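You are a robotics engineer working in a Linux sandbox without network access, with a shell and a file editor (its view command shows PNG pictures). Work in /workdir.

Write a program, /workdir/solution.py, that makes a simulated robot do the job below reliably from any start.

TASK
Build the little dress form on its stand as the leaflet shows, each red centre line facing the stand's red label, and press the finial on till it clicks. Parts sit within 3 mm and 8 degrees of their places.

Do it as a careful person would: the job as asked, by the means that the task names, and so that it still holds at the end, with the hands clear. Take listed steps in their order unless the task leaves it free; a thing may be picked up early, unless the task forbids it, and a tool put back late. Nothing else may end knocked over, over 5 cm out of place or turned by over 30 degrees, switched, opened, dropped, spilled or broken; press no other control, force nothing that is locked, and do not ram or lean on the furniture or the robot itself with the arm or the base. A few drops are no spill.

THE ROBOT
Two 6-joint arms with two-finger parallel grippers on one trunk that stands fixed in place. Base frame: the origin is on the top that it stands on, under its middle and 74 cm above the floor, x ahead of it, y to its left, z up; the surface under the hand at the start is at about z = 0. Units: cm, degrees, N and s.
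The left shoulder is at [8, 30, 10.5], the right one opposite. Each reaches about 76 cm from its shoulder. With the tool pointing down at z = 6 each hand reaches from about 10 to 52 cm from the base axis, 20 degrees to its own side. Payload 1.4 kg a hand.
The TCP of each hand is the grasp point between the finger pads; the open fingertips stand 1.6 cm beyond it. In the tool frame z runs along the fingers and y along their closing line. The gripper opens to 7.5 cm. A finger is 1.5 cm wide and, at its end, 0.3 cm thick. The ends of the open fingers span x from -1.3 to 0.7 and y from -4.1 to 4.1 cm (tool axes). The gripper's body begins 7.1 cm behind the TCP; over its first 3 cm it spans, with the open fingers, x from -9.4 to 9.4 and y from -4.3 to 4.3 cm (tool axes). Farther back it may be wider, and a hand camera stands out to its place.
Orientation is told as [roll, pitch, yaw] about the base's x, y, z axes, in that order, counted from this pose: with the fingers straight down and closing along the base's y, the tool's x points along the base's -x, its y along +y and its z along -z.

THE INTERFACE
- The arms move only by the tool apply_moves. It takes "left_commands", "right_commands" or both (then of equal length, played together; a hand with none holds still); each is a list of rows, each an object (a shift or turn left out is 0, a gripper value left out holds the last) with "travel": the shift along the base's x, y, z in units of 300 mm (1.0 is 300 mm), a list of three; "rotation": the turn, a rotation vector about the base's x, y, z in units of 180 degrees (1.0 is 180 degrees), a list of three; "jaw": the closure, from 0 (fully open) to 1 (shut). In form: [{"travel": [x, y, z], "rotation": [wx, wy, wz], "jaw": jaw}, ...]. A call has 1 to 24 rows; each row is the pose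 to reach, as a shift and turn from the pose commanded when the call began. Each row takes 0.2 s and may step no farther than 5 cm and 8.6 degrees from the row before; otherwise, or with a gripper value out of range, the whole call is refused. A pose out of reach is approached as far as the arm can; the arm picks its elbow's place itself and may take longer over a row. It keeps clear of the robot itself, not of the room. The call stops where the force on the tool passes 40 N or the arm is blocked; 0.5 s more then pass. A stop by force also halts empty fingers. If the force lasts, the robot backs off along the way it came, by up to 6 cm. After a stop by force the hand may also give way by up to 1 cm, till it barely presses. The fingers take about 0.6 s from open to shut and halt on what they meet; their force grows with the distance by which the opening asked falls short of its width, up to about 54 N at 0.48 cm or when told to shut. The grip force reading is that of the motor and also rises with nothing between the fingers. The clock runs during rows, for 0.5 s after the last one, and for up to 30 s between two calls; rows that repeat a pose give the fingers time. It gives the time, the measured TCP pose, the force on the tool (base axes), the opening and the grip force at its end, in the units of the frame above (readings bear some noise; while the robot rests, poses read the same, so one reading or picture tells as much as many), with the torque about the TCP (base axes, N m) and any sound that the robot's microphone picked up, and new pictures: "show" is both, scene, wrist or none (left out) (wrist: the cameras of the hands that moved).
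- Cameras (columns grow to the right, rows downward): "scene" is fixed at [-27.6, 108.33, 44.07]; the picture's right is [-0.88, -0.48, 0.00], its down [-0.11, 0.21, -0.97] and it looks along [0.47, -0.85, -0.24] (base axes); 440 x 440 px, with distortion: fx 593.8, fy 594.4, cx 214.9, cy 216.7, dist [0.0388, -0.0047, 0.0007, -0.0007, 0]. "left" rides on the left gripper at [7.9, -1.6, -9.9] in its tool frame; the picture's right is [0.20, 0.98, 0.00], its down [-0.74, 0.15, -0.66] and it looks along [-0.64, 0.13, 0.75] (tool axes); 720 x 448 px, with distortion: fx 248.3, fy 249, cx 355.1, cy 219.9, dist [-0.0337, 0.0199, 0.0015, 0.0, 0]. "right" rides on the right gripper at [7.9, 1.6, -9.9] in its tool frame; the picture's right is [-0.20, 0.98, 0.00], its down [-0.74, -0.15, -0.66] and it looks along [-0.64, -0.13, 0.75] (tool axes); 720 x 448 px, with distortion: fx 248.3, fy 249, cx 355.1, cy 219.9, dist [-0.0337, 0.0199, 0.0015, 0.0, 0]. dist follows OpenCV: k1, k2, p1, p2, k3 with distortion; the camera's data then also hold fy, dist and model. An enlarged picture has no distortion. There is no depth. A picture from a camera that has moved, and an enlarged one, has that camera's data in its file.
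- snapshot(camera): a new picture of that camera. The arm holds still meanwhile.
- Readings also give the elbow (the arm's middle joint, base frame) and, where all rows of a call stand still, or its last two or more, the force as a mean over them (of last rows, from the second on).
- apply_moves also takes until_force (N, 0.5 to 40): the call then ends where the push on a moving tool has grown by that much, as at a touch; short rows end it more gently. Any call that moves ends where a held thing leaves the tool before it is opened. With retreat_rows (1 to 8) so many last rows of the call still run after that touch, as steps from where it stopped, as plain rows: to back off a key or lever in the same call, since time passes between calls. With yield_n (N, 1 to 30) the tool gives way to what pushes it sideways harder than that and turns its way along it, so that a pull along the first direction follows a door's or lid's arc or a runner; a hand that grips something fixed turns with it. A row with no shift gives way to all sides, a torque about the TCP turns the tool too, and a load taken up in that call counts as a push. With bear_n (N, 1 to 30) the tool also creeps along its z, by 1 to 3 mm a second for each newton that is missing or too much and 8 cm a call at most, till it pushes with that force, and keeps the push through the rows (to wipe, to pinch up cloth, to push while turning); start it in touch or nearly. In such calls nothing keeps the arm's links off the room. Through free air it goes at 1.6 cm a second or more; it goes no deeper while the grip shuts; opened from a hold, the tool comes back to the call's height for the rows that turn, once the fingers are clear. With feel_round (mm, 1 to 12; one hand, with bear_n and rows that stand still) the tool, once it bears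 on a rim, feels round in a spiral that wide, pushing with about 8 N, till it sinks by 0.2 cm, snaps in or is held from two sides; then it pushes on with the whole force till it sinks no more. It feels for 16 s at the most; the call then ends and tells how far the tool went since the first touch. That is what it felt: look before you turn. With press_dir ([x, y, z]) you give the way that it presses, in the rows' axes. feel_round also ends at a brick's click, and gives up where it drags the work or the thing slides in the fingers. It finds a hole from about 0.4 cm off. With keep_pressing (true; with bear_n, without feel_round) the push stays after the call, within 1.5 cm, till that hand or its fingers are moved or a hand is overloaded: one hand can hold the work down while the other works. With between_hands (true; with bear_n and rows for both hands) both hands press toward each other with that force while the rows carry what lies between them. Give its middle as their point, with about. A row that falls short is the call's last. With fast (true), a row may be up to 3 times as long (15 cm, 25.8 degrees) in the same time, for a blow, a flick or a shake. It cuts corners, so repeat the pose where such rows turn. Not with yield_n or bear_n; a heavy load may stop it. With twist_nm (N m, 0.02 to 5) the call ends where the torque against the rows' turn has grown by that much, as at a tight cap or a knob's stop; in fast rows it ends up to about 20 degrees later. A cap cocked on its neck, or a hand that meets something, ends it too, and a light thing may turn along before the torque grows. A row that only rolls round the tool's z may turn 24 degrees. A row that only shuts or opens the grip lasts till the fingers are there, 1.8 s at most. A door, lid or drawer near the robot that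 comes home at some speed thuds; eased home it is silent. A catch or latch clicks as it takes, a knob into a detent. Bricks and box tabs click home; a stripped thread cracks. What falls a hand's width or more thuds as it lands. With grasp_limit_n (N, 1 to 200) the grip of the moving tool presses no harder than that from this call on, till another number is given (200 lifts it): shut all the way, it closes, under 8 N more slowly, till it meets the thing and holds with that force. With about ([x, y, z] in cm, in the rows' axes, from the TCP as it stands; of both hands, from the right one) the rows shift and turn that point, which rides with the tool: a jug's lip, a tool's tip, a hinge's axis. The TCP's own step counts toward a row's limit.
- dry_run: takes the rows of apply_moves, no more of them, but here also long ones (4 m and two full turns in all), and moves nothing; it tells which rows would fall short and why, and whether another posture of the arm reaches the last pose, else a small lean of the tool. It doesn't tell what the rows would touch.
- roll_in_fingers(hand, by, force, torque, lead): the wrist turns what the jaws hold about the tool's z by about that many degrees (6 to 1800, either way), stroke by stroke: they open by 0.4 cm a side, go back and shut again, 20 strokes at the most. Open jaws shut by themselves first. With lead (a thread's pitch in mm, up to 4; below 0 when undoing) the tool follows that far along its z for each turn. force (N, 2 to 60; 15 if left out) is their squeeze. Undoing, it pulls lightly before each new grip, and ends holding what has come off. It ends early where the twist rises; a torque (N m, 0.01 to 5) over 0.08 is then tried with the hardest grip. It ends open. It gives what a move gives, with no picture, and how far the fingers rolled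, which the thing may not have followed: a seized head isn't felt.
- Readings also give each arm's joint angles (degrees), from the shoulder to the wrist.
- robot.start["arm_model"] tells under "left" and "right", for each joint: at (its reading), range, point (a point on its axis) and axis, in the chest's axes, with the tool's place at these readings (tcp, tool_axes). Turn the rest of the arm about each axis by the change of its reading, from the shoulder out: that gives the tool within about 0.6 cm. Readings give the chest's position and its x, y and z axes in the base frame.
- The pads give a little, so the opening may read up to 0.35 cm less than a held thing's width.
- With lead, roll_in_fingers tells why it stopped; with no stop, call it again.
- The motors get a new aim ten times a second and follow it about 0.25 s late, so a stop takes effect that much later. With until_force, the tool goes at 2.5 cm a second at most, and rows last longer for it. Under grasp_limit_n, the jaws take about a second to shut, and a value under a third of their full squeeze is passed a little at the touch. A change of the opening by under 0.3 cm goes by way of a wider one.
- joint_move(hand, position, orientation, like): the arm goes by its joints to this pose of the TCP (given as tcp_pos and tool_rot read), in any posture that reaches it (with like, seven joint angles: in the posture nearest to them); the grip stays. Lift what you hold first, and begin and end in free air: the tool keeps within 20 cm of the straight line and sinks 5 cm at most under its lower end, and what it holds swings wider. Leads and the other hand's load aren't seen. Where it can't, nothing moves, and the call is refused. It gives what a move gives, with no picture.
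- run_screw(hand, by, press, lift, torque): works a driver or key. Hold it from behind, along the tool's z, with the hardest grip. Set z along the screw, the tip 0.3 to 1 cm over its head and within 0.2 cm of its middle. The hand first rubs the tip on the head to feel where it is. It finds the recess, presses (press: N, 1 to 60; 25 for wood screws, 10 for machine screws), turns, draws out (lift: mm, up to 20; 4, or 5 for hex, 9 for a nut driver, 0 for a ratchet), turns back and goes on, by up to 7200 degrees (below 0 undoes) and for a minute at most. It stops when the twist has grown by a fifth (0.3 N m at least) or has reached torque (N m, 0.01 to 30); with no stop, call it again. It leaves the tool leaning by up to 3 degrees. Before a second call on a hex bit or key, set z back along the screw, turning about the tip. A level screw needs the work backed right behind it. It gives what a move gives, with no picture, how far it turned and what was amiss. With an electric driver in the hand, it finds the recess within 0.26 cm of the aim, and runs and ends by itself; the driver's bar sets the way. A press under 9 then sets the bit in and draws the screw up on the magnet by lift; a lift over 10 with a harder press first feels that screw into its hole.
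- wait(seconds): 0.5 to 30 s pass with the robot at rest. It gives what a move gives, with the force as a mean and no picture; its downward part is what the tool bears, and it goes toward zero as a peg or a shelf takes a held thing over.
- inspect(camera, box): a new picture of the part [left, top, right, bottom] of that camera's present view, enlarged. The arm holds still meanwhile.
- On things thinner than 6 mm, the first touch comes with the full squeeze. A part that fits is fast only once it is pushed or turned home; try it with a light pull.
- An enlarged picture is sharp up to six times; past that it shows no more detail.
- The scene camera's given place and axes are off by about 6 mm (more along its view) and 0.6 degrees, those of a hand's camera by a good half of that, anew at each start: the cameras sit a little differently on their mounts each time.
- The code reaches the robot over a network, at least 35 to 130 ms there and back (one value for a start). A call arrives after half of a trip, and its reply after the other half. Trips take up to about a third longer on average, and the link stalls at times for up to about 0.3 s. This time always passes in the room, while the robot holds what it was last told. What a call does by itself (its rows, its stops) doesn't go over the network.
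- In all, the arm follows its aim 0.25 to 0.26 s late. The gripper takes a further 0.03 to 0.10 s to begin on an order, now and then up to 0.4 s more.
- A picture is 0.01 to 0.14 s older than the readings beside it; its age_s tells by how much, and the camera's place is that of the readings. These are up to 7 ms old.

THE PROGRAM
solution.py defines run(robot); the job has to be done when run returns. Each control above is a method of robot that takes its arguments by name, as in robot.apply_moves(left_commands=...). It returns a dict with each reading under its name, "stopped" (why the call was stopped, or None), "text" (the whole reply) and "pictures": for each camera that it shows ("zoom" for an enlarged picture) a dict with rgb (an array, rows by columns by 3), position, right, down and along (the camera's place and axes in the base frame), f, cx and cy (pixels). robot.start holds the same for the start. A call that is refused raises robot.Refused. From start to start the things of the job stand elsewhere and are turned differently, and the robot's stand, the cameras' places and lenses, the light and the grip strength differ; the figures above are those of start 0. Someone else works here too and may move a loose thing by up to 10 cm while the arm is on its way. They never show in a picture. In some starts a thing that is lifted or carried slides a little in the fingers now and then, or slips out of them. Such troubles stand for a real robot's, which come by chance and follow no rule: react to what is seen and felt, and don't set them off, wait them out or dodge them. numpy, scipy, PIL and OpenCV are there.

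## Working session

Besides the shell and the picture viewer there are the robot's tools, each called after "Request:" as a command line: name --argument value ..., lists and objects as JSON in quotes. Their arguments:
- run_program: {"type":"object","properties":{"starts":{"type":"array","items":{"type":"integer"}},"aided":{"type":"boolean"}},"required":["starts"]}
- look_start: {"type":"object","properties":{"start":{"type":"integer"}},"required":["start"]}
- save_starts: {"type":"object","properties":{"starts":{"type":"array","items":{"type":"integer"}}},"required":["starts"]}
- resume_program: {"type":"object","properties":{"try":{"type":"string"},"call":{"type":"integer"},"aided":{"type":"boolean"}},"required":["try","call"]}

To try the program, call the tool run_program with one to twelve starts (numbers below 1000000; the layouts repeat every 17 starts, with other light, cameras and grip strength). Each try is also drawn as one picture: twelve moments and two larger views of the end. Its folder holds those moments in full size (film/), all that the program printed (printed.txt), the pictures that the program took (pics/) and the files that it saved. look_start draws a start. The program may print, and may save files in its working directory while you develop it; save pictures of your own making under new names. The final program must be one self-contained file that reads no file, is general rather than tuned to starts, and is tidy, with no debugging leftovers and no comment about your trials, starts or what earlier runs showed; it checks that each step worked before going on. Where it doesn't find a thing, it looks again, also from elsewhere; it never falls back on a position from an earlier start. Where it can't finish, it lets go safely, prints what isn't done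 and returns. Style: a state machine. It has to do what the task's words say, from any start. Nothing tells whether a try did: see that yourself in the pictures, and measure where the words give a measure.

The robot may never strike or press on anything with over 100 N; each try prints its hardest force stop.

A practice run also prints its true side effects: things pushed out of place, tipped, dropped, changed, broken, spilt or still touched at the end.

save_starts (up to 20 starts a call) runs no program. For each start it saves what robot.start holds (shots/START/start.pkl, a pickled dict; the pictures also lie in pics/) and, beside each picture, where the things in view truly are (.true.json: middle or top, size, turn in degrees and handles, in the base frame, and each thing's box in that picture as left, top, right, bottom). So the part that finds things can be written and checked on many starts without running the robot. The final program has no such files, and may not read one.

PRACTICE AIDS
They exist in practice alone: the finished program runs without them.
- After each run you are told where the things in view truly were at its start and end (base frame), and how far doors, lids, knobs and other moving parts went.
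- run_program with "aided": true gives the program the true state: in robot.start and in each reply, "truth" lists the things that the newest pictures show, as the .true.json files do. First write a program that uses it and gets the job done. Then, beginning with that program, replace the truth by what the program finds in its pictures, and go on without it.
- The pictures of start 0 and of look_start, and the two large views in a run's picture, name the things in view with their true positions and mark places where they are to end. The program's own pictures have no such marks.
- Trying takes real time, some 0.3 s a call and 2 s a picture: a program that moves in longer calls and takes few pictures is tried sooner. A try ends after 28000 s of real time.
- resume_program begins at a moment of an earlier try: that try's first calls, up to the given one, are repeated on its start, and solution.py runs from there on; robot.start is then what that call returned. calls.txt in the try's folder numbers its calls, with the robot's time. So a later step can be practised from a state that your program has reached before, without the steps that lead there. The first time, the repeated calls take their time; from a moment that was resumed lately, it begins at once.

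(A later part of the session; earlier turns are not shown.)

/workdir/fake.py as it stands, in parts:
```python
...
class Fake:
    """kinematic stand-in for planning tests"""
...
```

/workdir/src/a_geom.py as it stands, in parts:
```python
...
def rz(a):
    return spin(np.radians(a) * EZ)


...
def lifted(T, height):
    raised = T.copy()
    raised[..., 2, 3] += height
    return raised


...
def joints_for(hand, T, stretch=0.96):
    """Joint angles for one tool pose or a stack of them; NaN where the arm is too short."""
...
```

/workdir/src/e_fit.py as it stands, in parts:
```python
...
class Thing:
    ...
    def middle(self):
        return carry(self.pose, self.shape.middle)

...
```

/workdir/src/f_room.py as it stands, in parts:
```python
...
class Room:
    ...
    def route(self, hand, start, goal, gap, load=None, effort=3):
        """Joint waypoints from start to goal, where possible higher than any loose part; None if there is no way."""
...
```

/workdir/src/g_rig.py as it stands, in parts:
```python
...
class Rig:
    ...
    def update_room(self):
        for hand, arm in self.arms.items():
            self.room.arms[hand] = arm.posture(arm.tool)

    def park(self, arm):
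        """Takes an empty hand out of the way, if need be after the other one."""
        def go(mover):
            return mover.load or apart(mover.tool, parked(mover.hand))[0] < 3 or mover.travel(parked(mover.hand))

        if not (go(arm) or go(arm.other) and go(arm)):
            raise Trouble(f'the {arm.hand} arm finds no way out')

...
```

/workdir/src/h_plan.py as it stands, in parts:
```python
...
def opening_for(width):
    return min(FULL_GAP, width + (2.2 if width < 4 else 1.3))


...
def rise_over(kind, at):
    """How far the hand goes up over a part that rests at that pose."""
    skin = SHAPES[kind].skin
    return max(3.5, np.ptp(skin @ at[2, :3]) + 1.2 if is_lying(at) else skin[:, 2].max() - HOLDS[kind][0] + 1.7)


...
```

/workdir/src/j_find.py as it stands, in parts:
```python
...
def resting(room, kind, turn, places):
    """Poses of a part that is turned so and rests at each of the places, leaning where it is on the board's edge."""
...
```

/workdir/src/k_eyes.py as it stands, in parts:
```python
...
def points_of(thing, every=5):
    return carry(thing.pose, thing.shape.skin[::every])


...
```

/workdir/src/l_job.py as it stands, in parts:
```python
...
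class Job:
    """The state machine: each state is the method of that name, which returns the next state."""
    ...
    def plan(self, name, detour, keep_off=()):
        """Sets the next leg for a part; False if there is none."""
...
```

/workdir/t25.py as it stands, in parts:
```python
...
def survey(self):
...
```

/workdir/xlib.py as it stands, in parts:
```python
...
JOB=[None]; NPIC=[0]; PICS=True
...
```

View /workdir/v/a.jpg

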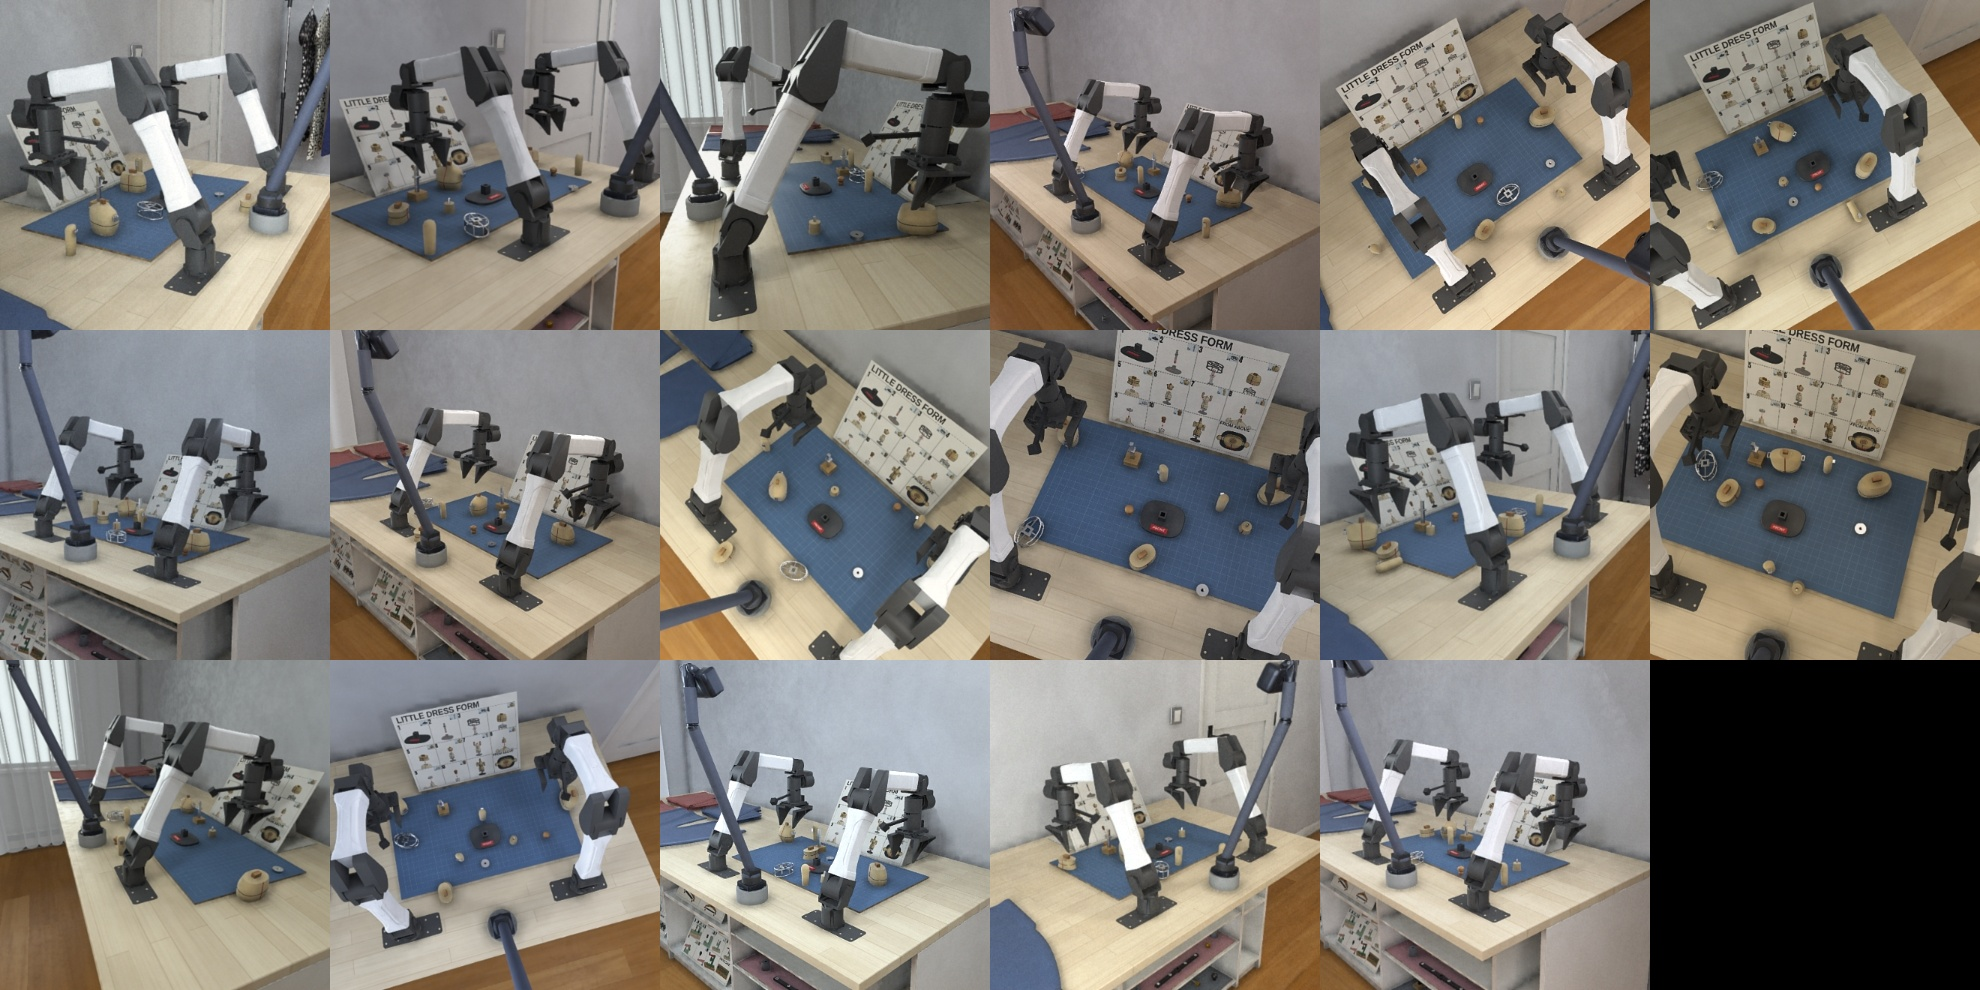

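```bash
cd /workdir && cat > t44.py <<'E'
# can the planner take a part from places near the feet and the mast?
__name__='x'
exec(open('t25.py').read())
name=sys.argv[1]; N=8
robot=Fake(8); job=Job(robot); JOB[0]=job; survey(job)
log=lambda *a:None
for a in job.rig.arms.values(): job.rig.park(a)
part=job.parts[name]; rng=np.random.default_rng(0)
for t in list(job.room.things):
    if t is not part and t.middle[0]<22: job.room.things.remove(t)
for x in (14,10,6,2,-2,-6):
    row=''
    for y in range(0,52,4):
        res=''
        for k in range(2):
            at=resting(job.room,part.kind,rz(rng.uniform(0,360)),np.array([[x,y,0.]]))[0]; part.pose=at; P=points_of(part)
            if np.linalg.norm(P[:,:2],axis=1).min()<5.2 or (np.abs(P[:,:2]-[6,30])<[3.7,10]).all(1).any(): res+=' '; continue
            ok=job.plan(name,4)
            if ok:
                arm=job.leg.arm; job.rig.update_room(); T=lifted(at@job.leg.grip,rise_over(part.kind,at))
                ok2=job.room.route(arm.hand,joints_for(arm.hand,arm.tool,9),joints_for(arm.hand,T),opening_for(job.leg.width)) is not None
            res+=(job.leg.arm.hand[0] if ok2 else '?') if ok else 'X'
        row+=res+'|'
    print('%3d'%x,row,flush=True)
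E
(OMP_NUM_THREADS=1 timeout 550 python3 t44.py waist > /tmp/w.txt 2>&1 & OMP_NUM_THREADS=1 timeout 550 python3 t44.py cage > /tmp/c.txt 2>&1; wait); cat /tmp/w.txt /tmp/c.txt
```

```text
 14 lr|rr|rl|lr|ll|rr|rX|XX|XX|XX|ll|ll|ll|
 10 rr|ll|ll|rl|ll|  |  |  |  |  |  |ll|ll|
  6   |  |rl|rl|lr|  |  |  |  |  |  |ll|ll|
  2   |  |l |ll|rl|  |  |  |  |  |  |lX|ll|
 -2   |  |l |ll|ll|ll|lX|XX|XX|XX|ll|ll|ll|
 -6   |  |?l|ll|ll|ll|ll|ll|lX|ll|ll|ll|ll|
 14 lr|ll|lr|ll|ll|r |r |XX|X |XX|ll|ll|ll|
 10 rr|ll|ll|ll|r |  |  |  |  |  |  |ll|ll|
  6   |  |lX|ll|r |  |  |  |  |  |  |XX|ll|
  2   |  |X |ll| r|  |  |  |  |  |  |ll|ll|
 -2   |  |X |?l|ll|Xl|XX|XX|XX|XX|lX|ll|ll|
 -6   |  |l?|ll|ll|ll|ll|XX|ll|ll|ll|ll|ll|
```

```bash
cd /workdir && for r in runs/025_start34 runs/025_start35 runs/025_start43 runs/022_start27 runs/022_start29; do echo $r; grep -E "   check |plan .* FINAL" $r/printed.txt | cut -c1-170; done
```

```text
runs/025_start34
   plan pole 4 left grip yaw 0 tilt 20 w 0.9 FINAL [31.86 -2.22  2.04] yaw -89.7 lean 0.2
   check pole [ 0.02 -0.03  0.72] pole [31.97 -2.16  1.98] yaw -89.6 lean 0.4 TRUE d[ 0.1   0.07 -0.02] yaw -179 tilt 0 (own yaw -90)
   plan cage 4 left grip yaw 180 tilt 20 w 5.4 FINAL [31.95 -2.17  6.58] yaw 90.4 lean 0.4
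   check cage [0.03 0.04 0.62] cage [31.91 -2.17  6.65] yaw -91.3 lean 0.3 TRUE d[0.06 0.07 0.05] yaw -92 tilt 0 (own yaw -91)
   plan hip 4 right grip yaw 180 tilt 30 w 1.2 FINAL [31.87 -2.18  9.58] yaw -91.3 lean 0.3
   check hip [ 0.11 -0.    0.56] hip [32.01 -2.28  9.54] yaw -94.2 lean 0.1 TRUE d[ 0.12 -0.05 -0.06] yaw -95 tilt 0 (own yaw -94)
   plan waist 4 right grip yaw 90 tilt 45 w 2.4 FINAL [32.   -2.29 15.17] yaw -94.2 lean 0.1
   check waist [0.02 0.01 0.18] waist [31.91 -2.2  15.16] yaw -93.9 lean 0.2 TRUE d[ 0.04  0.05 -0.04] yaw -94 tilt 0 (own yaw -94)
   plan bust 4 left grip yaw 0 tilt 50 w 0.9 FINAL [31.91 -2.19 18.38] yaw -93.9 lean 0.2
   check bust [ 0.06 -0.03  0.13] bust [31.92 -2.1  18.31] yaw -94.2 lean 0.2 TRUE d[ 0.06  0.17 -0.08] yaw -94 tilt 0 (own yaw -94)
   plan first arm 4 right grip yaw 155 tilt 35 w 2.4 FINAL [31.45 -8.45 17.66] yaw -94.2 lean 0.2
   check first arm [0.07 0.07 4.19] arm [31.45 -8.29 17.58] yaw -93.8 lean 4.7 TRUE d[-0.01 -0.01 -0.  ] yaw -94 tilt 5 (own yaw -94)
   plan second arm 99 left grip yaw 180 tilt 45 w 2.7 FINAL [32.27  4.02 17.74] yaw 86.2 lean 0.6
   check second arm [0.08 0.04 3.26] arm [31.78  4.06 17.73] yaw 93.4 lean 0.6 TRUE d[0.06 0.01 0.04] yaw 91 tilt 1 (own yaw 93)
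   plan neck 4 right grip yaw 135 tilt 40 w 2.7 FINAL [31.8  -2.24 25.56] yaw -89.7 lean 0.4
   check neck [ 0.03 -0.01  0.8 ] neck [31.8  -2.27 25.5 ] yaw -88.9 lean 0.1 TRUE d[-0.05 -0.03 -0.06] yaw -89 tilt 0 (own yaw -89)
   plan plate 4 left grip yaw -75 tilt 45 w 3.0 FINAL [31.8  -2.27 27.91] yaw 16.1 lean 0.1
   check plate [0.04 0.03 0.23] plate [31.81 -2.2  27.93] yaw -88.9 lean 0.4 TRUE d[-0.03  0.04 -0.07] yaw 101 tilt 0 (own yaw -89)
   plan finial 4 right grip yaw -15 tilt 50 w 2.2 FINAL [31.78 -2.21 28.7 ] yaw 61.0 lean 0.1
   plan finial 4 right grip yaw -75 tilt 80 w 2.2 FINAL [31.78 -2.21 28.7 ] yaw 121.0 lean 0.1
   check finial [0.01 0.02 0.4 ] finial [31.8  -2.23 28.76] yaw -89.3 lean 0.5 TRUE d[ 0.05  0.1  -0.03] yaw -171 tilt 0 (own yaw -89)
   check first arm [0.15 0.06 4.43] arm [31.83 -8.11 17.65] yaw -90.3 lean 4.5 TRUE d[ 0.01  0.09 -0.04] yaw -90 tilt 5 (own yaw -91)
   check second arm [0.29 0.02 4.21] arm [31.81  3.62 17.65] yaw 91.2 lean 4.0 TRUE d[ 0.2  -0.04 -0.04] yaw 90 tilt 5 (own yaw 91)
runs/025_start35
   plan pole 4 left grip yaw 0 tilt 10 w 0.9 FINAL [31.51 17.68  2.08] yaw 0.3 lean 0.5
   check pole [ 0.08 -0.02  1.23] pole [31.6  17.69  2.  ] yaw -90.6 lean 0.4 TRUE d[0.08 0.04 0.  ] yaw -90 tilt 0 (own yaw -91)
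   plan cage 4 left grip yaw 0 tilt 15 w 5.4 FINAL [31.57 17.69  6.6 ] yaw -90.6 lean 0.4
   check cage [0.03 0.05 0.87] cage [31.58 17.67  6.65] yaw -90.6 lean 0.0 TRUE d[0.09 0.02 0.05] yaw -91 tilt 0 (own yaw -91)
   plan hip 4 right grip yaw 180 tilt 50 w 1.2 FINAL [31.56 17.65  9.59] yaw -89.9 lean 0.4
   check hip [ 0.32 -0.04  0.69] hip [31.61 17.65  9.54] yaw -91.0 lean 0.1 TRUE d[ 0.09  0.   -0.06] yaw -92 tilt 0 (own yaw -91)
   plan waist 4 left grip yaw 90 tilt 25 w 2.4 FINAL [31.61 17.66 15.17] yaw -91.0 lean 0.1
   check waist [ 0.04 -0.    0.1 ] waist [31.57 17.73 15.14] yaw -90.9 lean 0.1 TRUE d[ 0.06  0.08 -0.06] yaw -91 tilt 0 (own yaw -91)
   plan bust 4 left grip yaw 90 tilt 40 w 1.3 FINAL [31.57 17.73 18.36] yaw -90.9 lean 0.1
   plan bust 4 left grip yaw 90 tilt 40 w 1.3 FINAL [31.57 17.73 18.36] yaw -90.9 lean 0.1
   check bust [0.04 0.   0.32] bust [31.53 17.8  18.3 ] yaw -91.0 lean 0.3 TRUE d[ 0.03  0.14 -0.09] yaw -92 tilt 0 (own yaw -91)
   plan first arm 99 right grip yaw 180 tilt 45 w 2.7 FINAL [31.42 11.44 17.64] yaw -91.0 lean 0.3
   plan first arm 99 right grip yaw 180 tilt 45 w 2.7 FINAL [31.44 11.38 17.62] yaw -91.1 lean 0.3
   check first arm [0.07 0.04 2.7 ] arm [31.48 11.37 17.59] yaw -93.6 lean 1.0 TRUE d[ 0.16  0.08 -0.1 ] yaw -93 tilt 1 (own yaw -94)
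   plan second arm 4 left grip yaw -155 tilt 45 w 2.4 FINAL [31.71 24.02 17.65] yaw 89.0 lean 0.4
   check second arm [0.12 0.05 5.42] arm [31.77 23.58 17.62] yaw 90.5 lean 4.9 TRUE d[ 0.09  0.11 -0.06] yaw 88 tilt 5 (own yaw 90)
   plan neck 4 left grip yaw 60 tilt 40 w 2.7 FINAL [31.56 17.68 25.55] yaw -91.0 lean 0.3
   check neck [ 0.02 -0.01  0.36] neck [31.53 17.7  25.52] yaw -90.8 lean 0.5 TRUE d[ 0.03  0.05 -0.05] yaw -92 tilt 0 (own yaw -91)
   plan plate 4 left grip yaw -75 tilt 45 w 3.0 FINAL [31.51 17.7  27.93] yaw 44.2 lean 0.5
   check plate [0.05 0.01 0.13] plate [31.53 17.7  27.94] yaw -91.0 lean 0.4 TRUE d[ 0.04  0.05 -0.06] yaw 83 tilt 0 (own yaw -91)
   plan finial 4 left grip yaw -60 tilt 45 w 2.2 FINAL [31.49 17.67 28.73] yaw 28.9 lean 0.3
   check finial [0.01 0.06 0.38] finial [31.51 17.68 28.76] yaw -90.9 lean 0.1 TRUE d[ 0.02  0.03 -0.03] yaw -138 tilt 0 (own yaw -91)
   check first arm [ 0.19 -0.    3.08] arm [31.41 11.74 17.61] yaw -92.2 lean 2.7 TRUE d[ 0.07  0.17 -0.08] yaw -91 tilt 5 (own yaw -93)
   check second arm [0.05 0.07 5.36] arm [31.73 23.54 17.6 ] yaw 86.4 lean 4.6 TRUE d[ 0.12  0.04 -0.08] yaw 88 tilt 5 (own yaw 86)
runs/025_start43
   plan pole 4 left grip yaw -90 tilt 20 w 0.9 FINAL [31.75 -1.95  2.06] yaw -0.3 lean 0.4
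   check pole [ 0.07 -0.01  1.39] pole [31.91 -1.83  2.  ] yaw -90.8 lean 0.9 TRUE d[ 0.12  0.1  -0.  ] yaw 178 tilt 0 (own yaw -91)
   plan cage 99 left grip yaw 0 tilt 20 w 5.4 FINAL [31.85 -1.88  6.6 ] yaw -90.8 lean 0.9
   check cage [0.01 0.02 0.82] cage [31.78 -1.89  6.61] yaw -91.1 lean 0.2 TRUE d[0.04 0.09 0.01] yaw 89 tilt 0 (own yaw -91)
   plan hip 4 right grip yaw 180 tilt 30 w 1.2 FINAL [31.76 -1.9   9.57] yaw -90.8 lean 0.9
   check hip [ 0.2  -0.06  1.1 ] hip [31.85 -2.03  9.51] yaw -89.1 lean 0.0 TRUE d[ 0.08 -0.05 -0.09] yaw -89 tilt 0 (own yaw -89)
   plan waist 4 left grip yaw 0 tilt 35 w 1.1 FINAL [31.84 -2.03 15.14] yaw -89.1 lean 0.0
   check waist [ 0.03 -0.03  0.17] waist [31.72 -2.   15.13] yaw -90.1 lean 0.0 TRUE d[-0.04 -0.02 -0.07] yaw -89 tilt 0 (own yaw -90)
   plan bust 4 left grip yaw 90 tilt 60 w 1.3 FINAL [31.72 -1.99 18.35] yaw -90.1 lean 0.0
   check bust [ 0.04 -0.04  0.91] bust [31.76 -2.04 18.25] yaw -90.4 lean 0.3 TRUE d[ 0.02  0.05 -0.14] yaw -90 tilt 0 (own yaw -90)
   plan first arm 4 right grip yaw 180 tilt 45 w 2.7 FINAL [31.72 -8.41 17.64] yaw -90.4 lean 0.3
   check first arm [0.07 0.07 2.76] arm [31.73 -8.29 17.56] yaw -90.5 lean 3.4 TRUE d[ 0.04  0.01 -0.02] yaw -88 tilt 3 (own yaw -90)
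   plan second arm 99 left grip yaw 180 tilt 40 w 2.7 FINAL [31.68  4.2  17.73] yaw 90.2 lean 0.8
   check second arm [0.06 0.08 5.03] arm [31.74  3.88 17.68] yaw 91.7 lean 4.2 TRUE d[-0.01 -0.01 -0.01] yaw 90 tilt 5 (own yaw 92)
   plan neck 4 right grip yaw 135 tilt 40 w 2.7 FINAL [31.74 -2.11 25.55] yaw -90.3 lean 0.4
   check neck [ 0.04 -0.02  0.35] neck [31.68 -2.   25.51] yaw -89.7 lean 0.3 TRUE d[-0.06 -0.04 -0.05] yaw -89 tilt 0 (own yaw -90)
   plan plate 4 left grip yaw -90 tilt 45 w 3.0 FINAL [31.68 -2.02 27.92] yaw 30.3 lean 0.3
   check plate [0.03 0.06 0.07] plate [31.8  -1.91 27.95] yaw -88.8 lean 0.1 TRUE d[-0.04  0.07 -0.05] yaw -139 tilt 0 (own yaw -89)
   plan finial 4 right grip yaw 45 tilt 45 w 2.3 FINAL [31.79 -1.94 28.69] yaw 1.3 lean 0.1
   check finial [0.02 0.1  0.37] finial [31.71 -2.   28.75] yaw -89.4 lean 0.1 TRUE d[-0.02 -0.03 -0.04] yaw -60 tilt 0 (own yaw -89)
   check first arm [0.1  0.07 4.74] arm [31.73 -7.86 17.68] yaw -88.8 lean 4.5 TRUE d[-0.07  0.06 -0.01] yaw -90 tilt 5 (own yaw -89)
   check second arm [0.17 0.04 4.32] arm [31.73  3.9  17.66] yaw 89.2 lean 4.0 TRUE d[ 0.06 -0.01 -0.03] yaw 90 tilt 5 (own yaw 89)
runs/022_start27
   plan pole 4 left grip yaw -90 tilt 20 w 0.9 FINAL [31.91 -1.67  2.06] yaw -0.1 lean 0.4
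   check pole [ 0.04 -0.01  0.7 ] pole [32.03 -1.57  1.98] yaw -90.2 lean 0.3 TRUE d[ 0.11  0.1  -0.02] yaw 179 tilt 0 (own yaw -90)
   plan cage 4 right grip yaw 0 tilt 20 w 5.4 FINAL [32.01 -1.58  6.58] yaw 89.8 lean 0.3
   check cage [0.03 0.02 1.24] cage [31.99 -1.66  6.58] yaw -91.6 lean 0.2 TRUE d[ 0.08  0.02 -0.02] yaw -92 tilt 0 (own yaw -92)
   plan hip 4 left grip yaw 90 tilt 40 w 2.4 FINAL [31.95 -1.67  9.54] yaw -90.4 lean 0.1
   check hip [0.07 0.04 0.63] hip [31.93 -1.56  9.57] yaw -90.4 lean 0.3 TRUE d[ 0.    0.1  -0.03] yaw -91 tilt 0 (own yaw -90)
   plan waist 4 left grip yaw 90 tilt 45 w 2.4 FINAL [31.94 -1.6  15.2 ] yaw -90.4 lean 0.3
   check waist [ 0.03 -0.03  0.45] waist [31.97 -1.65 15.18] yaw -90.5 lean 0.1 TRUE d[ 0.05  0.03 -0.03] yaw -91 tilt 0 (own yaw -90)
   plan bust 4 left grip yaw 90 tilt 60 w 1.3 FINAL [31.98 -1.65 18.4 ] yaw -90.5 lean 0.1
   check bust [ 0.06 -0.03  0.82] bust [31.96 -1.64 18.32] yaw -92.3 lean 0.2 TRUE d[ 0.05  0.08 -0.07] yaw -92 tilt 0 (own yaw -92)
   plan first arm 4 right grip yaw 180 tilt 40 w 2.7 FINAL [31.71 -8.   17.71] yaw -92.3 lean 0.2
   plan first arm 99 right grip yaw 180 tilt 45 w 2.7 FINAL [31.77 -8.04 17.67] yaw -92.2 lean 0.1
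   check first arm [0.07 0.05 2.29] arm [31.78 -8.07 17.6 ] yaw -93.6 lean 2.3 TRUE d[ 0.02 -0.01  0.01] yaw -92 tilt 2 (own yaw -94)
   plan second arm 99 left grip yaw 180 tilt 50 w 2.7 FINAL [32.19  4.5  17.78] yaw 88.2 lean 0.9
   plan second arm 4 left grip yaw -167 tilt 40 w 2.6 FINAL [32.19  4.5  17.78] yaw 88.2 lean 0.9
   plan second arm 4 left grip yaw -155 tilt 35 w 2.4 FINAL [32.19  4.5  17.78] yaw 88.2 lean 0.9
   check second arm [0.07 0.1  4.59] arm [32.17  4.28 17.7 ] yaw 89.8 lean 4.2 TRUE d[0.08 0.1  0.01] yaw 89 tilt 4 (own yaw 90)
   plan neck 4 left grip yaw 15 tilt 45 w 2.7 FINAL [32.02 -1.71 25.58] yaw -91.5 lean 0.2
   plan neck 99 right grip yaw 105 tilt 45 w 2.6 FINAL [33.19 -2.91 25.45] yaw -83.1 lean 5.5
   plan neck 4 right grip yaw 106 tilt 45 w 2.7 FINAL [32.66 -3.31 25.52] yaw -82.1 lean 6.1
   plan neck 4 right grip yaw 106 tilt 45 w 2.7 FINAL [32.33 -2.88 25.48] yaw -80.4 lean 6.2
   check neck [ 0.01 -0.    0.33] neck [31.87 -1.63 25.51] yaw -84.4 lean 0.2 TRUE d[-0.03  0.05 -0.05] yaw -84 tilt 0 (own yaw -84)
   plan plate 4 right grip yaw 15 tilt 45 w 3.0 FINAL [31.87 -1.63 27.92] yaw 35.6 lean 0.2
   check plate [0.05 0.03 0.04] plate [31.86 -1.7  27.94] yaw -84.0 lean 0.4 TRUE d[-0.04 -0.02 -0.06] yaw -109 tilt 0 (own yaw -84)
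   plan finial 4 right grip yaw -60 tilt 45 w 2.2 FINAL [31.83 -1.66 28.71] yaw 111.3 lean 0.4
   check finial [0.01 0.08 0.11] finial [31.91 -1.67 28.74] yaw -84.0 lean 0.3 TRUE d[ 0.    0.01 -0.05] yaw -57 tilt 0 (own yaw -84)
   check first arm [0.31 0.03 6.64] arm [32.42 -7.5  17.66] yaw -89.2 lean 4.4 TRUE d[ 0.07  0.08 -0.03] yaw -84 tilt 5 (own yaw -89)
   check second arm [0.14 0.08 7.35] arm [31.37  4.19 17.68] yaw 90.3 lean 4.8 TRUE d[ 0.02  0.04 -0.01] yaw 96 tilt 5 (own yaw 90)
runs/022_start29
   plan pole 4 left grip yaw 0 tilt 30 w 0.9 FINAL [ 31.98 -11.53   2.08] yaw -90.6 lean 0.8
   check pole [ 0.   -0.02  0.31] pole [ 32.16 -11.44   1.94] yaw -89.1 lean 0.2 TRUE d[ 0.17  0.1  -0.06] yaw -178 tilt 0 (own yaw -89)
   plan cage 4 right grip yaw -12 tilt 40 w 5.6 FINAL [ 32.15 -11.43   6.54] yaw 90.9 lean 0.2
   plan cage 4 right grip yaw -12 tilt 40 w 5.6 FINAL [ 32.15 -11.43   6.54] yaw 90.9 lean 0.2
   check cage [0.02 0.02 0.23] cage [ 32.01 -11.51   6.62] yaw -92.3 lean 0.2 TRUE d[0.02 0.01 0.02] yaw 88 tilt 0 (own yaw -92)
   plan hip 99 right grip yaw 90 tilt 20 w 2.4 FINAL [ 32.   -11.5    9.58] yaw -92.4 lean 0.0
   check hip [0.14 0.07 1.28] hip [ 32.1  -11.66   9.54] yaw -90.2 lean 0.1 TRUE d[ 0.08 -0.12 -0.06] yaw -90 tilt 0 (own yaw -90)
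   plan waist 4 left grip yaw 0 tilt 45 w 1.1 FINAL [ 32.1  -11.65  15.17] yaw -90.2 lean 0.1
   check waist [0.02 0.02 0.36] waist [ 32.15 -11.47  15.13] yaw -89.6 lean 0.2 TRUE d[ 0.13  0.06 -0.08] yaw -90 tilt 0 (own yaw -90)
   plan bust 4 left grip yaw 0 tilt 55 w 0.9 FINAL [ 32.14 -11.47  18.35] yaw -89.6 lean 0.2
   check bust [ 0.05 -0.01  0.68] bust [ 32.07 -11.61  18.32] yaw -89.2 lean 0.1 TRUE d[ 0.07 -0.09 -0.07] yaw -89 tilt 0 (own yaw -89)
   plan first arm 99 right grip yaw 167 tilt 55 w 2.6 FINAL [ 32.16 -17.98  17.68] yaw -89.2 lean 0.1
   check first arm [0.07 0.03 1.77] arm [ 32.15 -18.04  17.61] yaw -90.8 lean 1.6 TRUE d[0.05 0.01 0.02] yaw -90 tilt 2 (own yaw -91)
   plan second arm 99 left grip yaw 180 tilt 45 w 2.7 FINAL [32.   -5.45 17.77] yaw 90.7 lean 0.8
   check second arm [0.06 0.03 2.41] arm [31.85 -5.48 17.74] yaw 93.1 lean 0.2 TRUE d[-0.   -0.16  0.04] yaw 91 tilt 1 (own yaw 93)
   plan neck 4 right grip yaw 120 tilt 40 w 2.7 FINAL [ 31.96 -11.82  25.55] yaw -89.1 lean 0.6
   check neck [ 0.03 -0.    0.31] neck [ 32.09 -11.67  25.52] yaw -89.3 lean 0.4 TRUE d[ 0.09 -0.15 -0.04] yaw -90 tilt 0 (own yaw -89)
   plan plate 4 right grip yaw -30 tilt 40 w 3.0 FINAL [ 32.07 -11.67  27.93] yaw 60.7 lean 0.4
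   check plate [0.02 0.03 0.25] plate [ 32.1  -11.64  27.94] yaw -89.0 lean 0.4 TRUE d[ 0.01 -0.11 -0.06] yaw 119 tilt 0 (own yaw -89)
   plan finial 4 right grip yaw 120 tilt 45 w 2.2 FINAL [ 32.09 -11.66  28.71] yaw -89.0 lean 0.3
   plan finial 4 right grip yaw 150 tilt 45 w 2.2 FINAL [ 32.09 -11.66  28.71] yaw -119.0 lean 0.3
   check finial [0.01 0.11 0.2 ] finial [ 32.08 -11.72  28.77] yaw -88.9 lean 0.4 TRUE d[ 0.09 -0.1  -0.02] yaw -167 tilt 0 (own yaw -89)
   check first arm [ 0.28 -0.03  4.24] arm [ 32.17 -17.39  17.54] yaw -89.0 lean 4.2 TRUE d[ 0.26  0.12 -0.14] yaw -90 tilt 5 (own yaw -89)
   check second arm [ 0.45 -0.09  3.55] arm [32.11 -5.81 17.53] yaw 91.7 lean 3.2 TRUE d[ 0.32 -0.22 -0.15] yaw 90 tilt 5 (own yaw 92)
   plan second arm 4 left grip yaw 180 tilt 45 w 2.7 FINAL [31.95 -5.22 17.71] yaw 90.5 lean 0.2
   plan second arm 4 left grip yaw -159 tilt 44 w 2.5 FINAL [32.48 -5.16 17.77] yaw 85.7 lean 0.5
   plan second arm 4 left grip yaw -159 tilt 44 w 2.5 FINAL [32.84 -5.37 17.73] yaw 86.5 lean 0.6
   plan second arm 4 left grip yaw -158 tilt 44 w 2.5 FINAL [32.46 -5.47 17.75] yaw 91.2 lean 0.4
```

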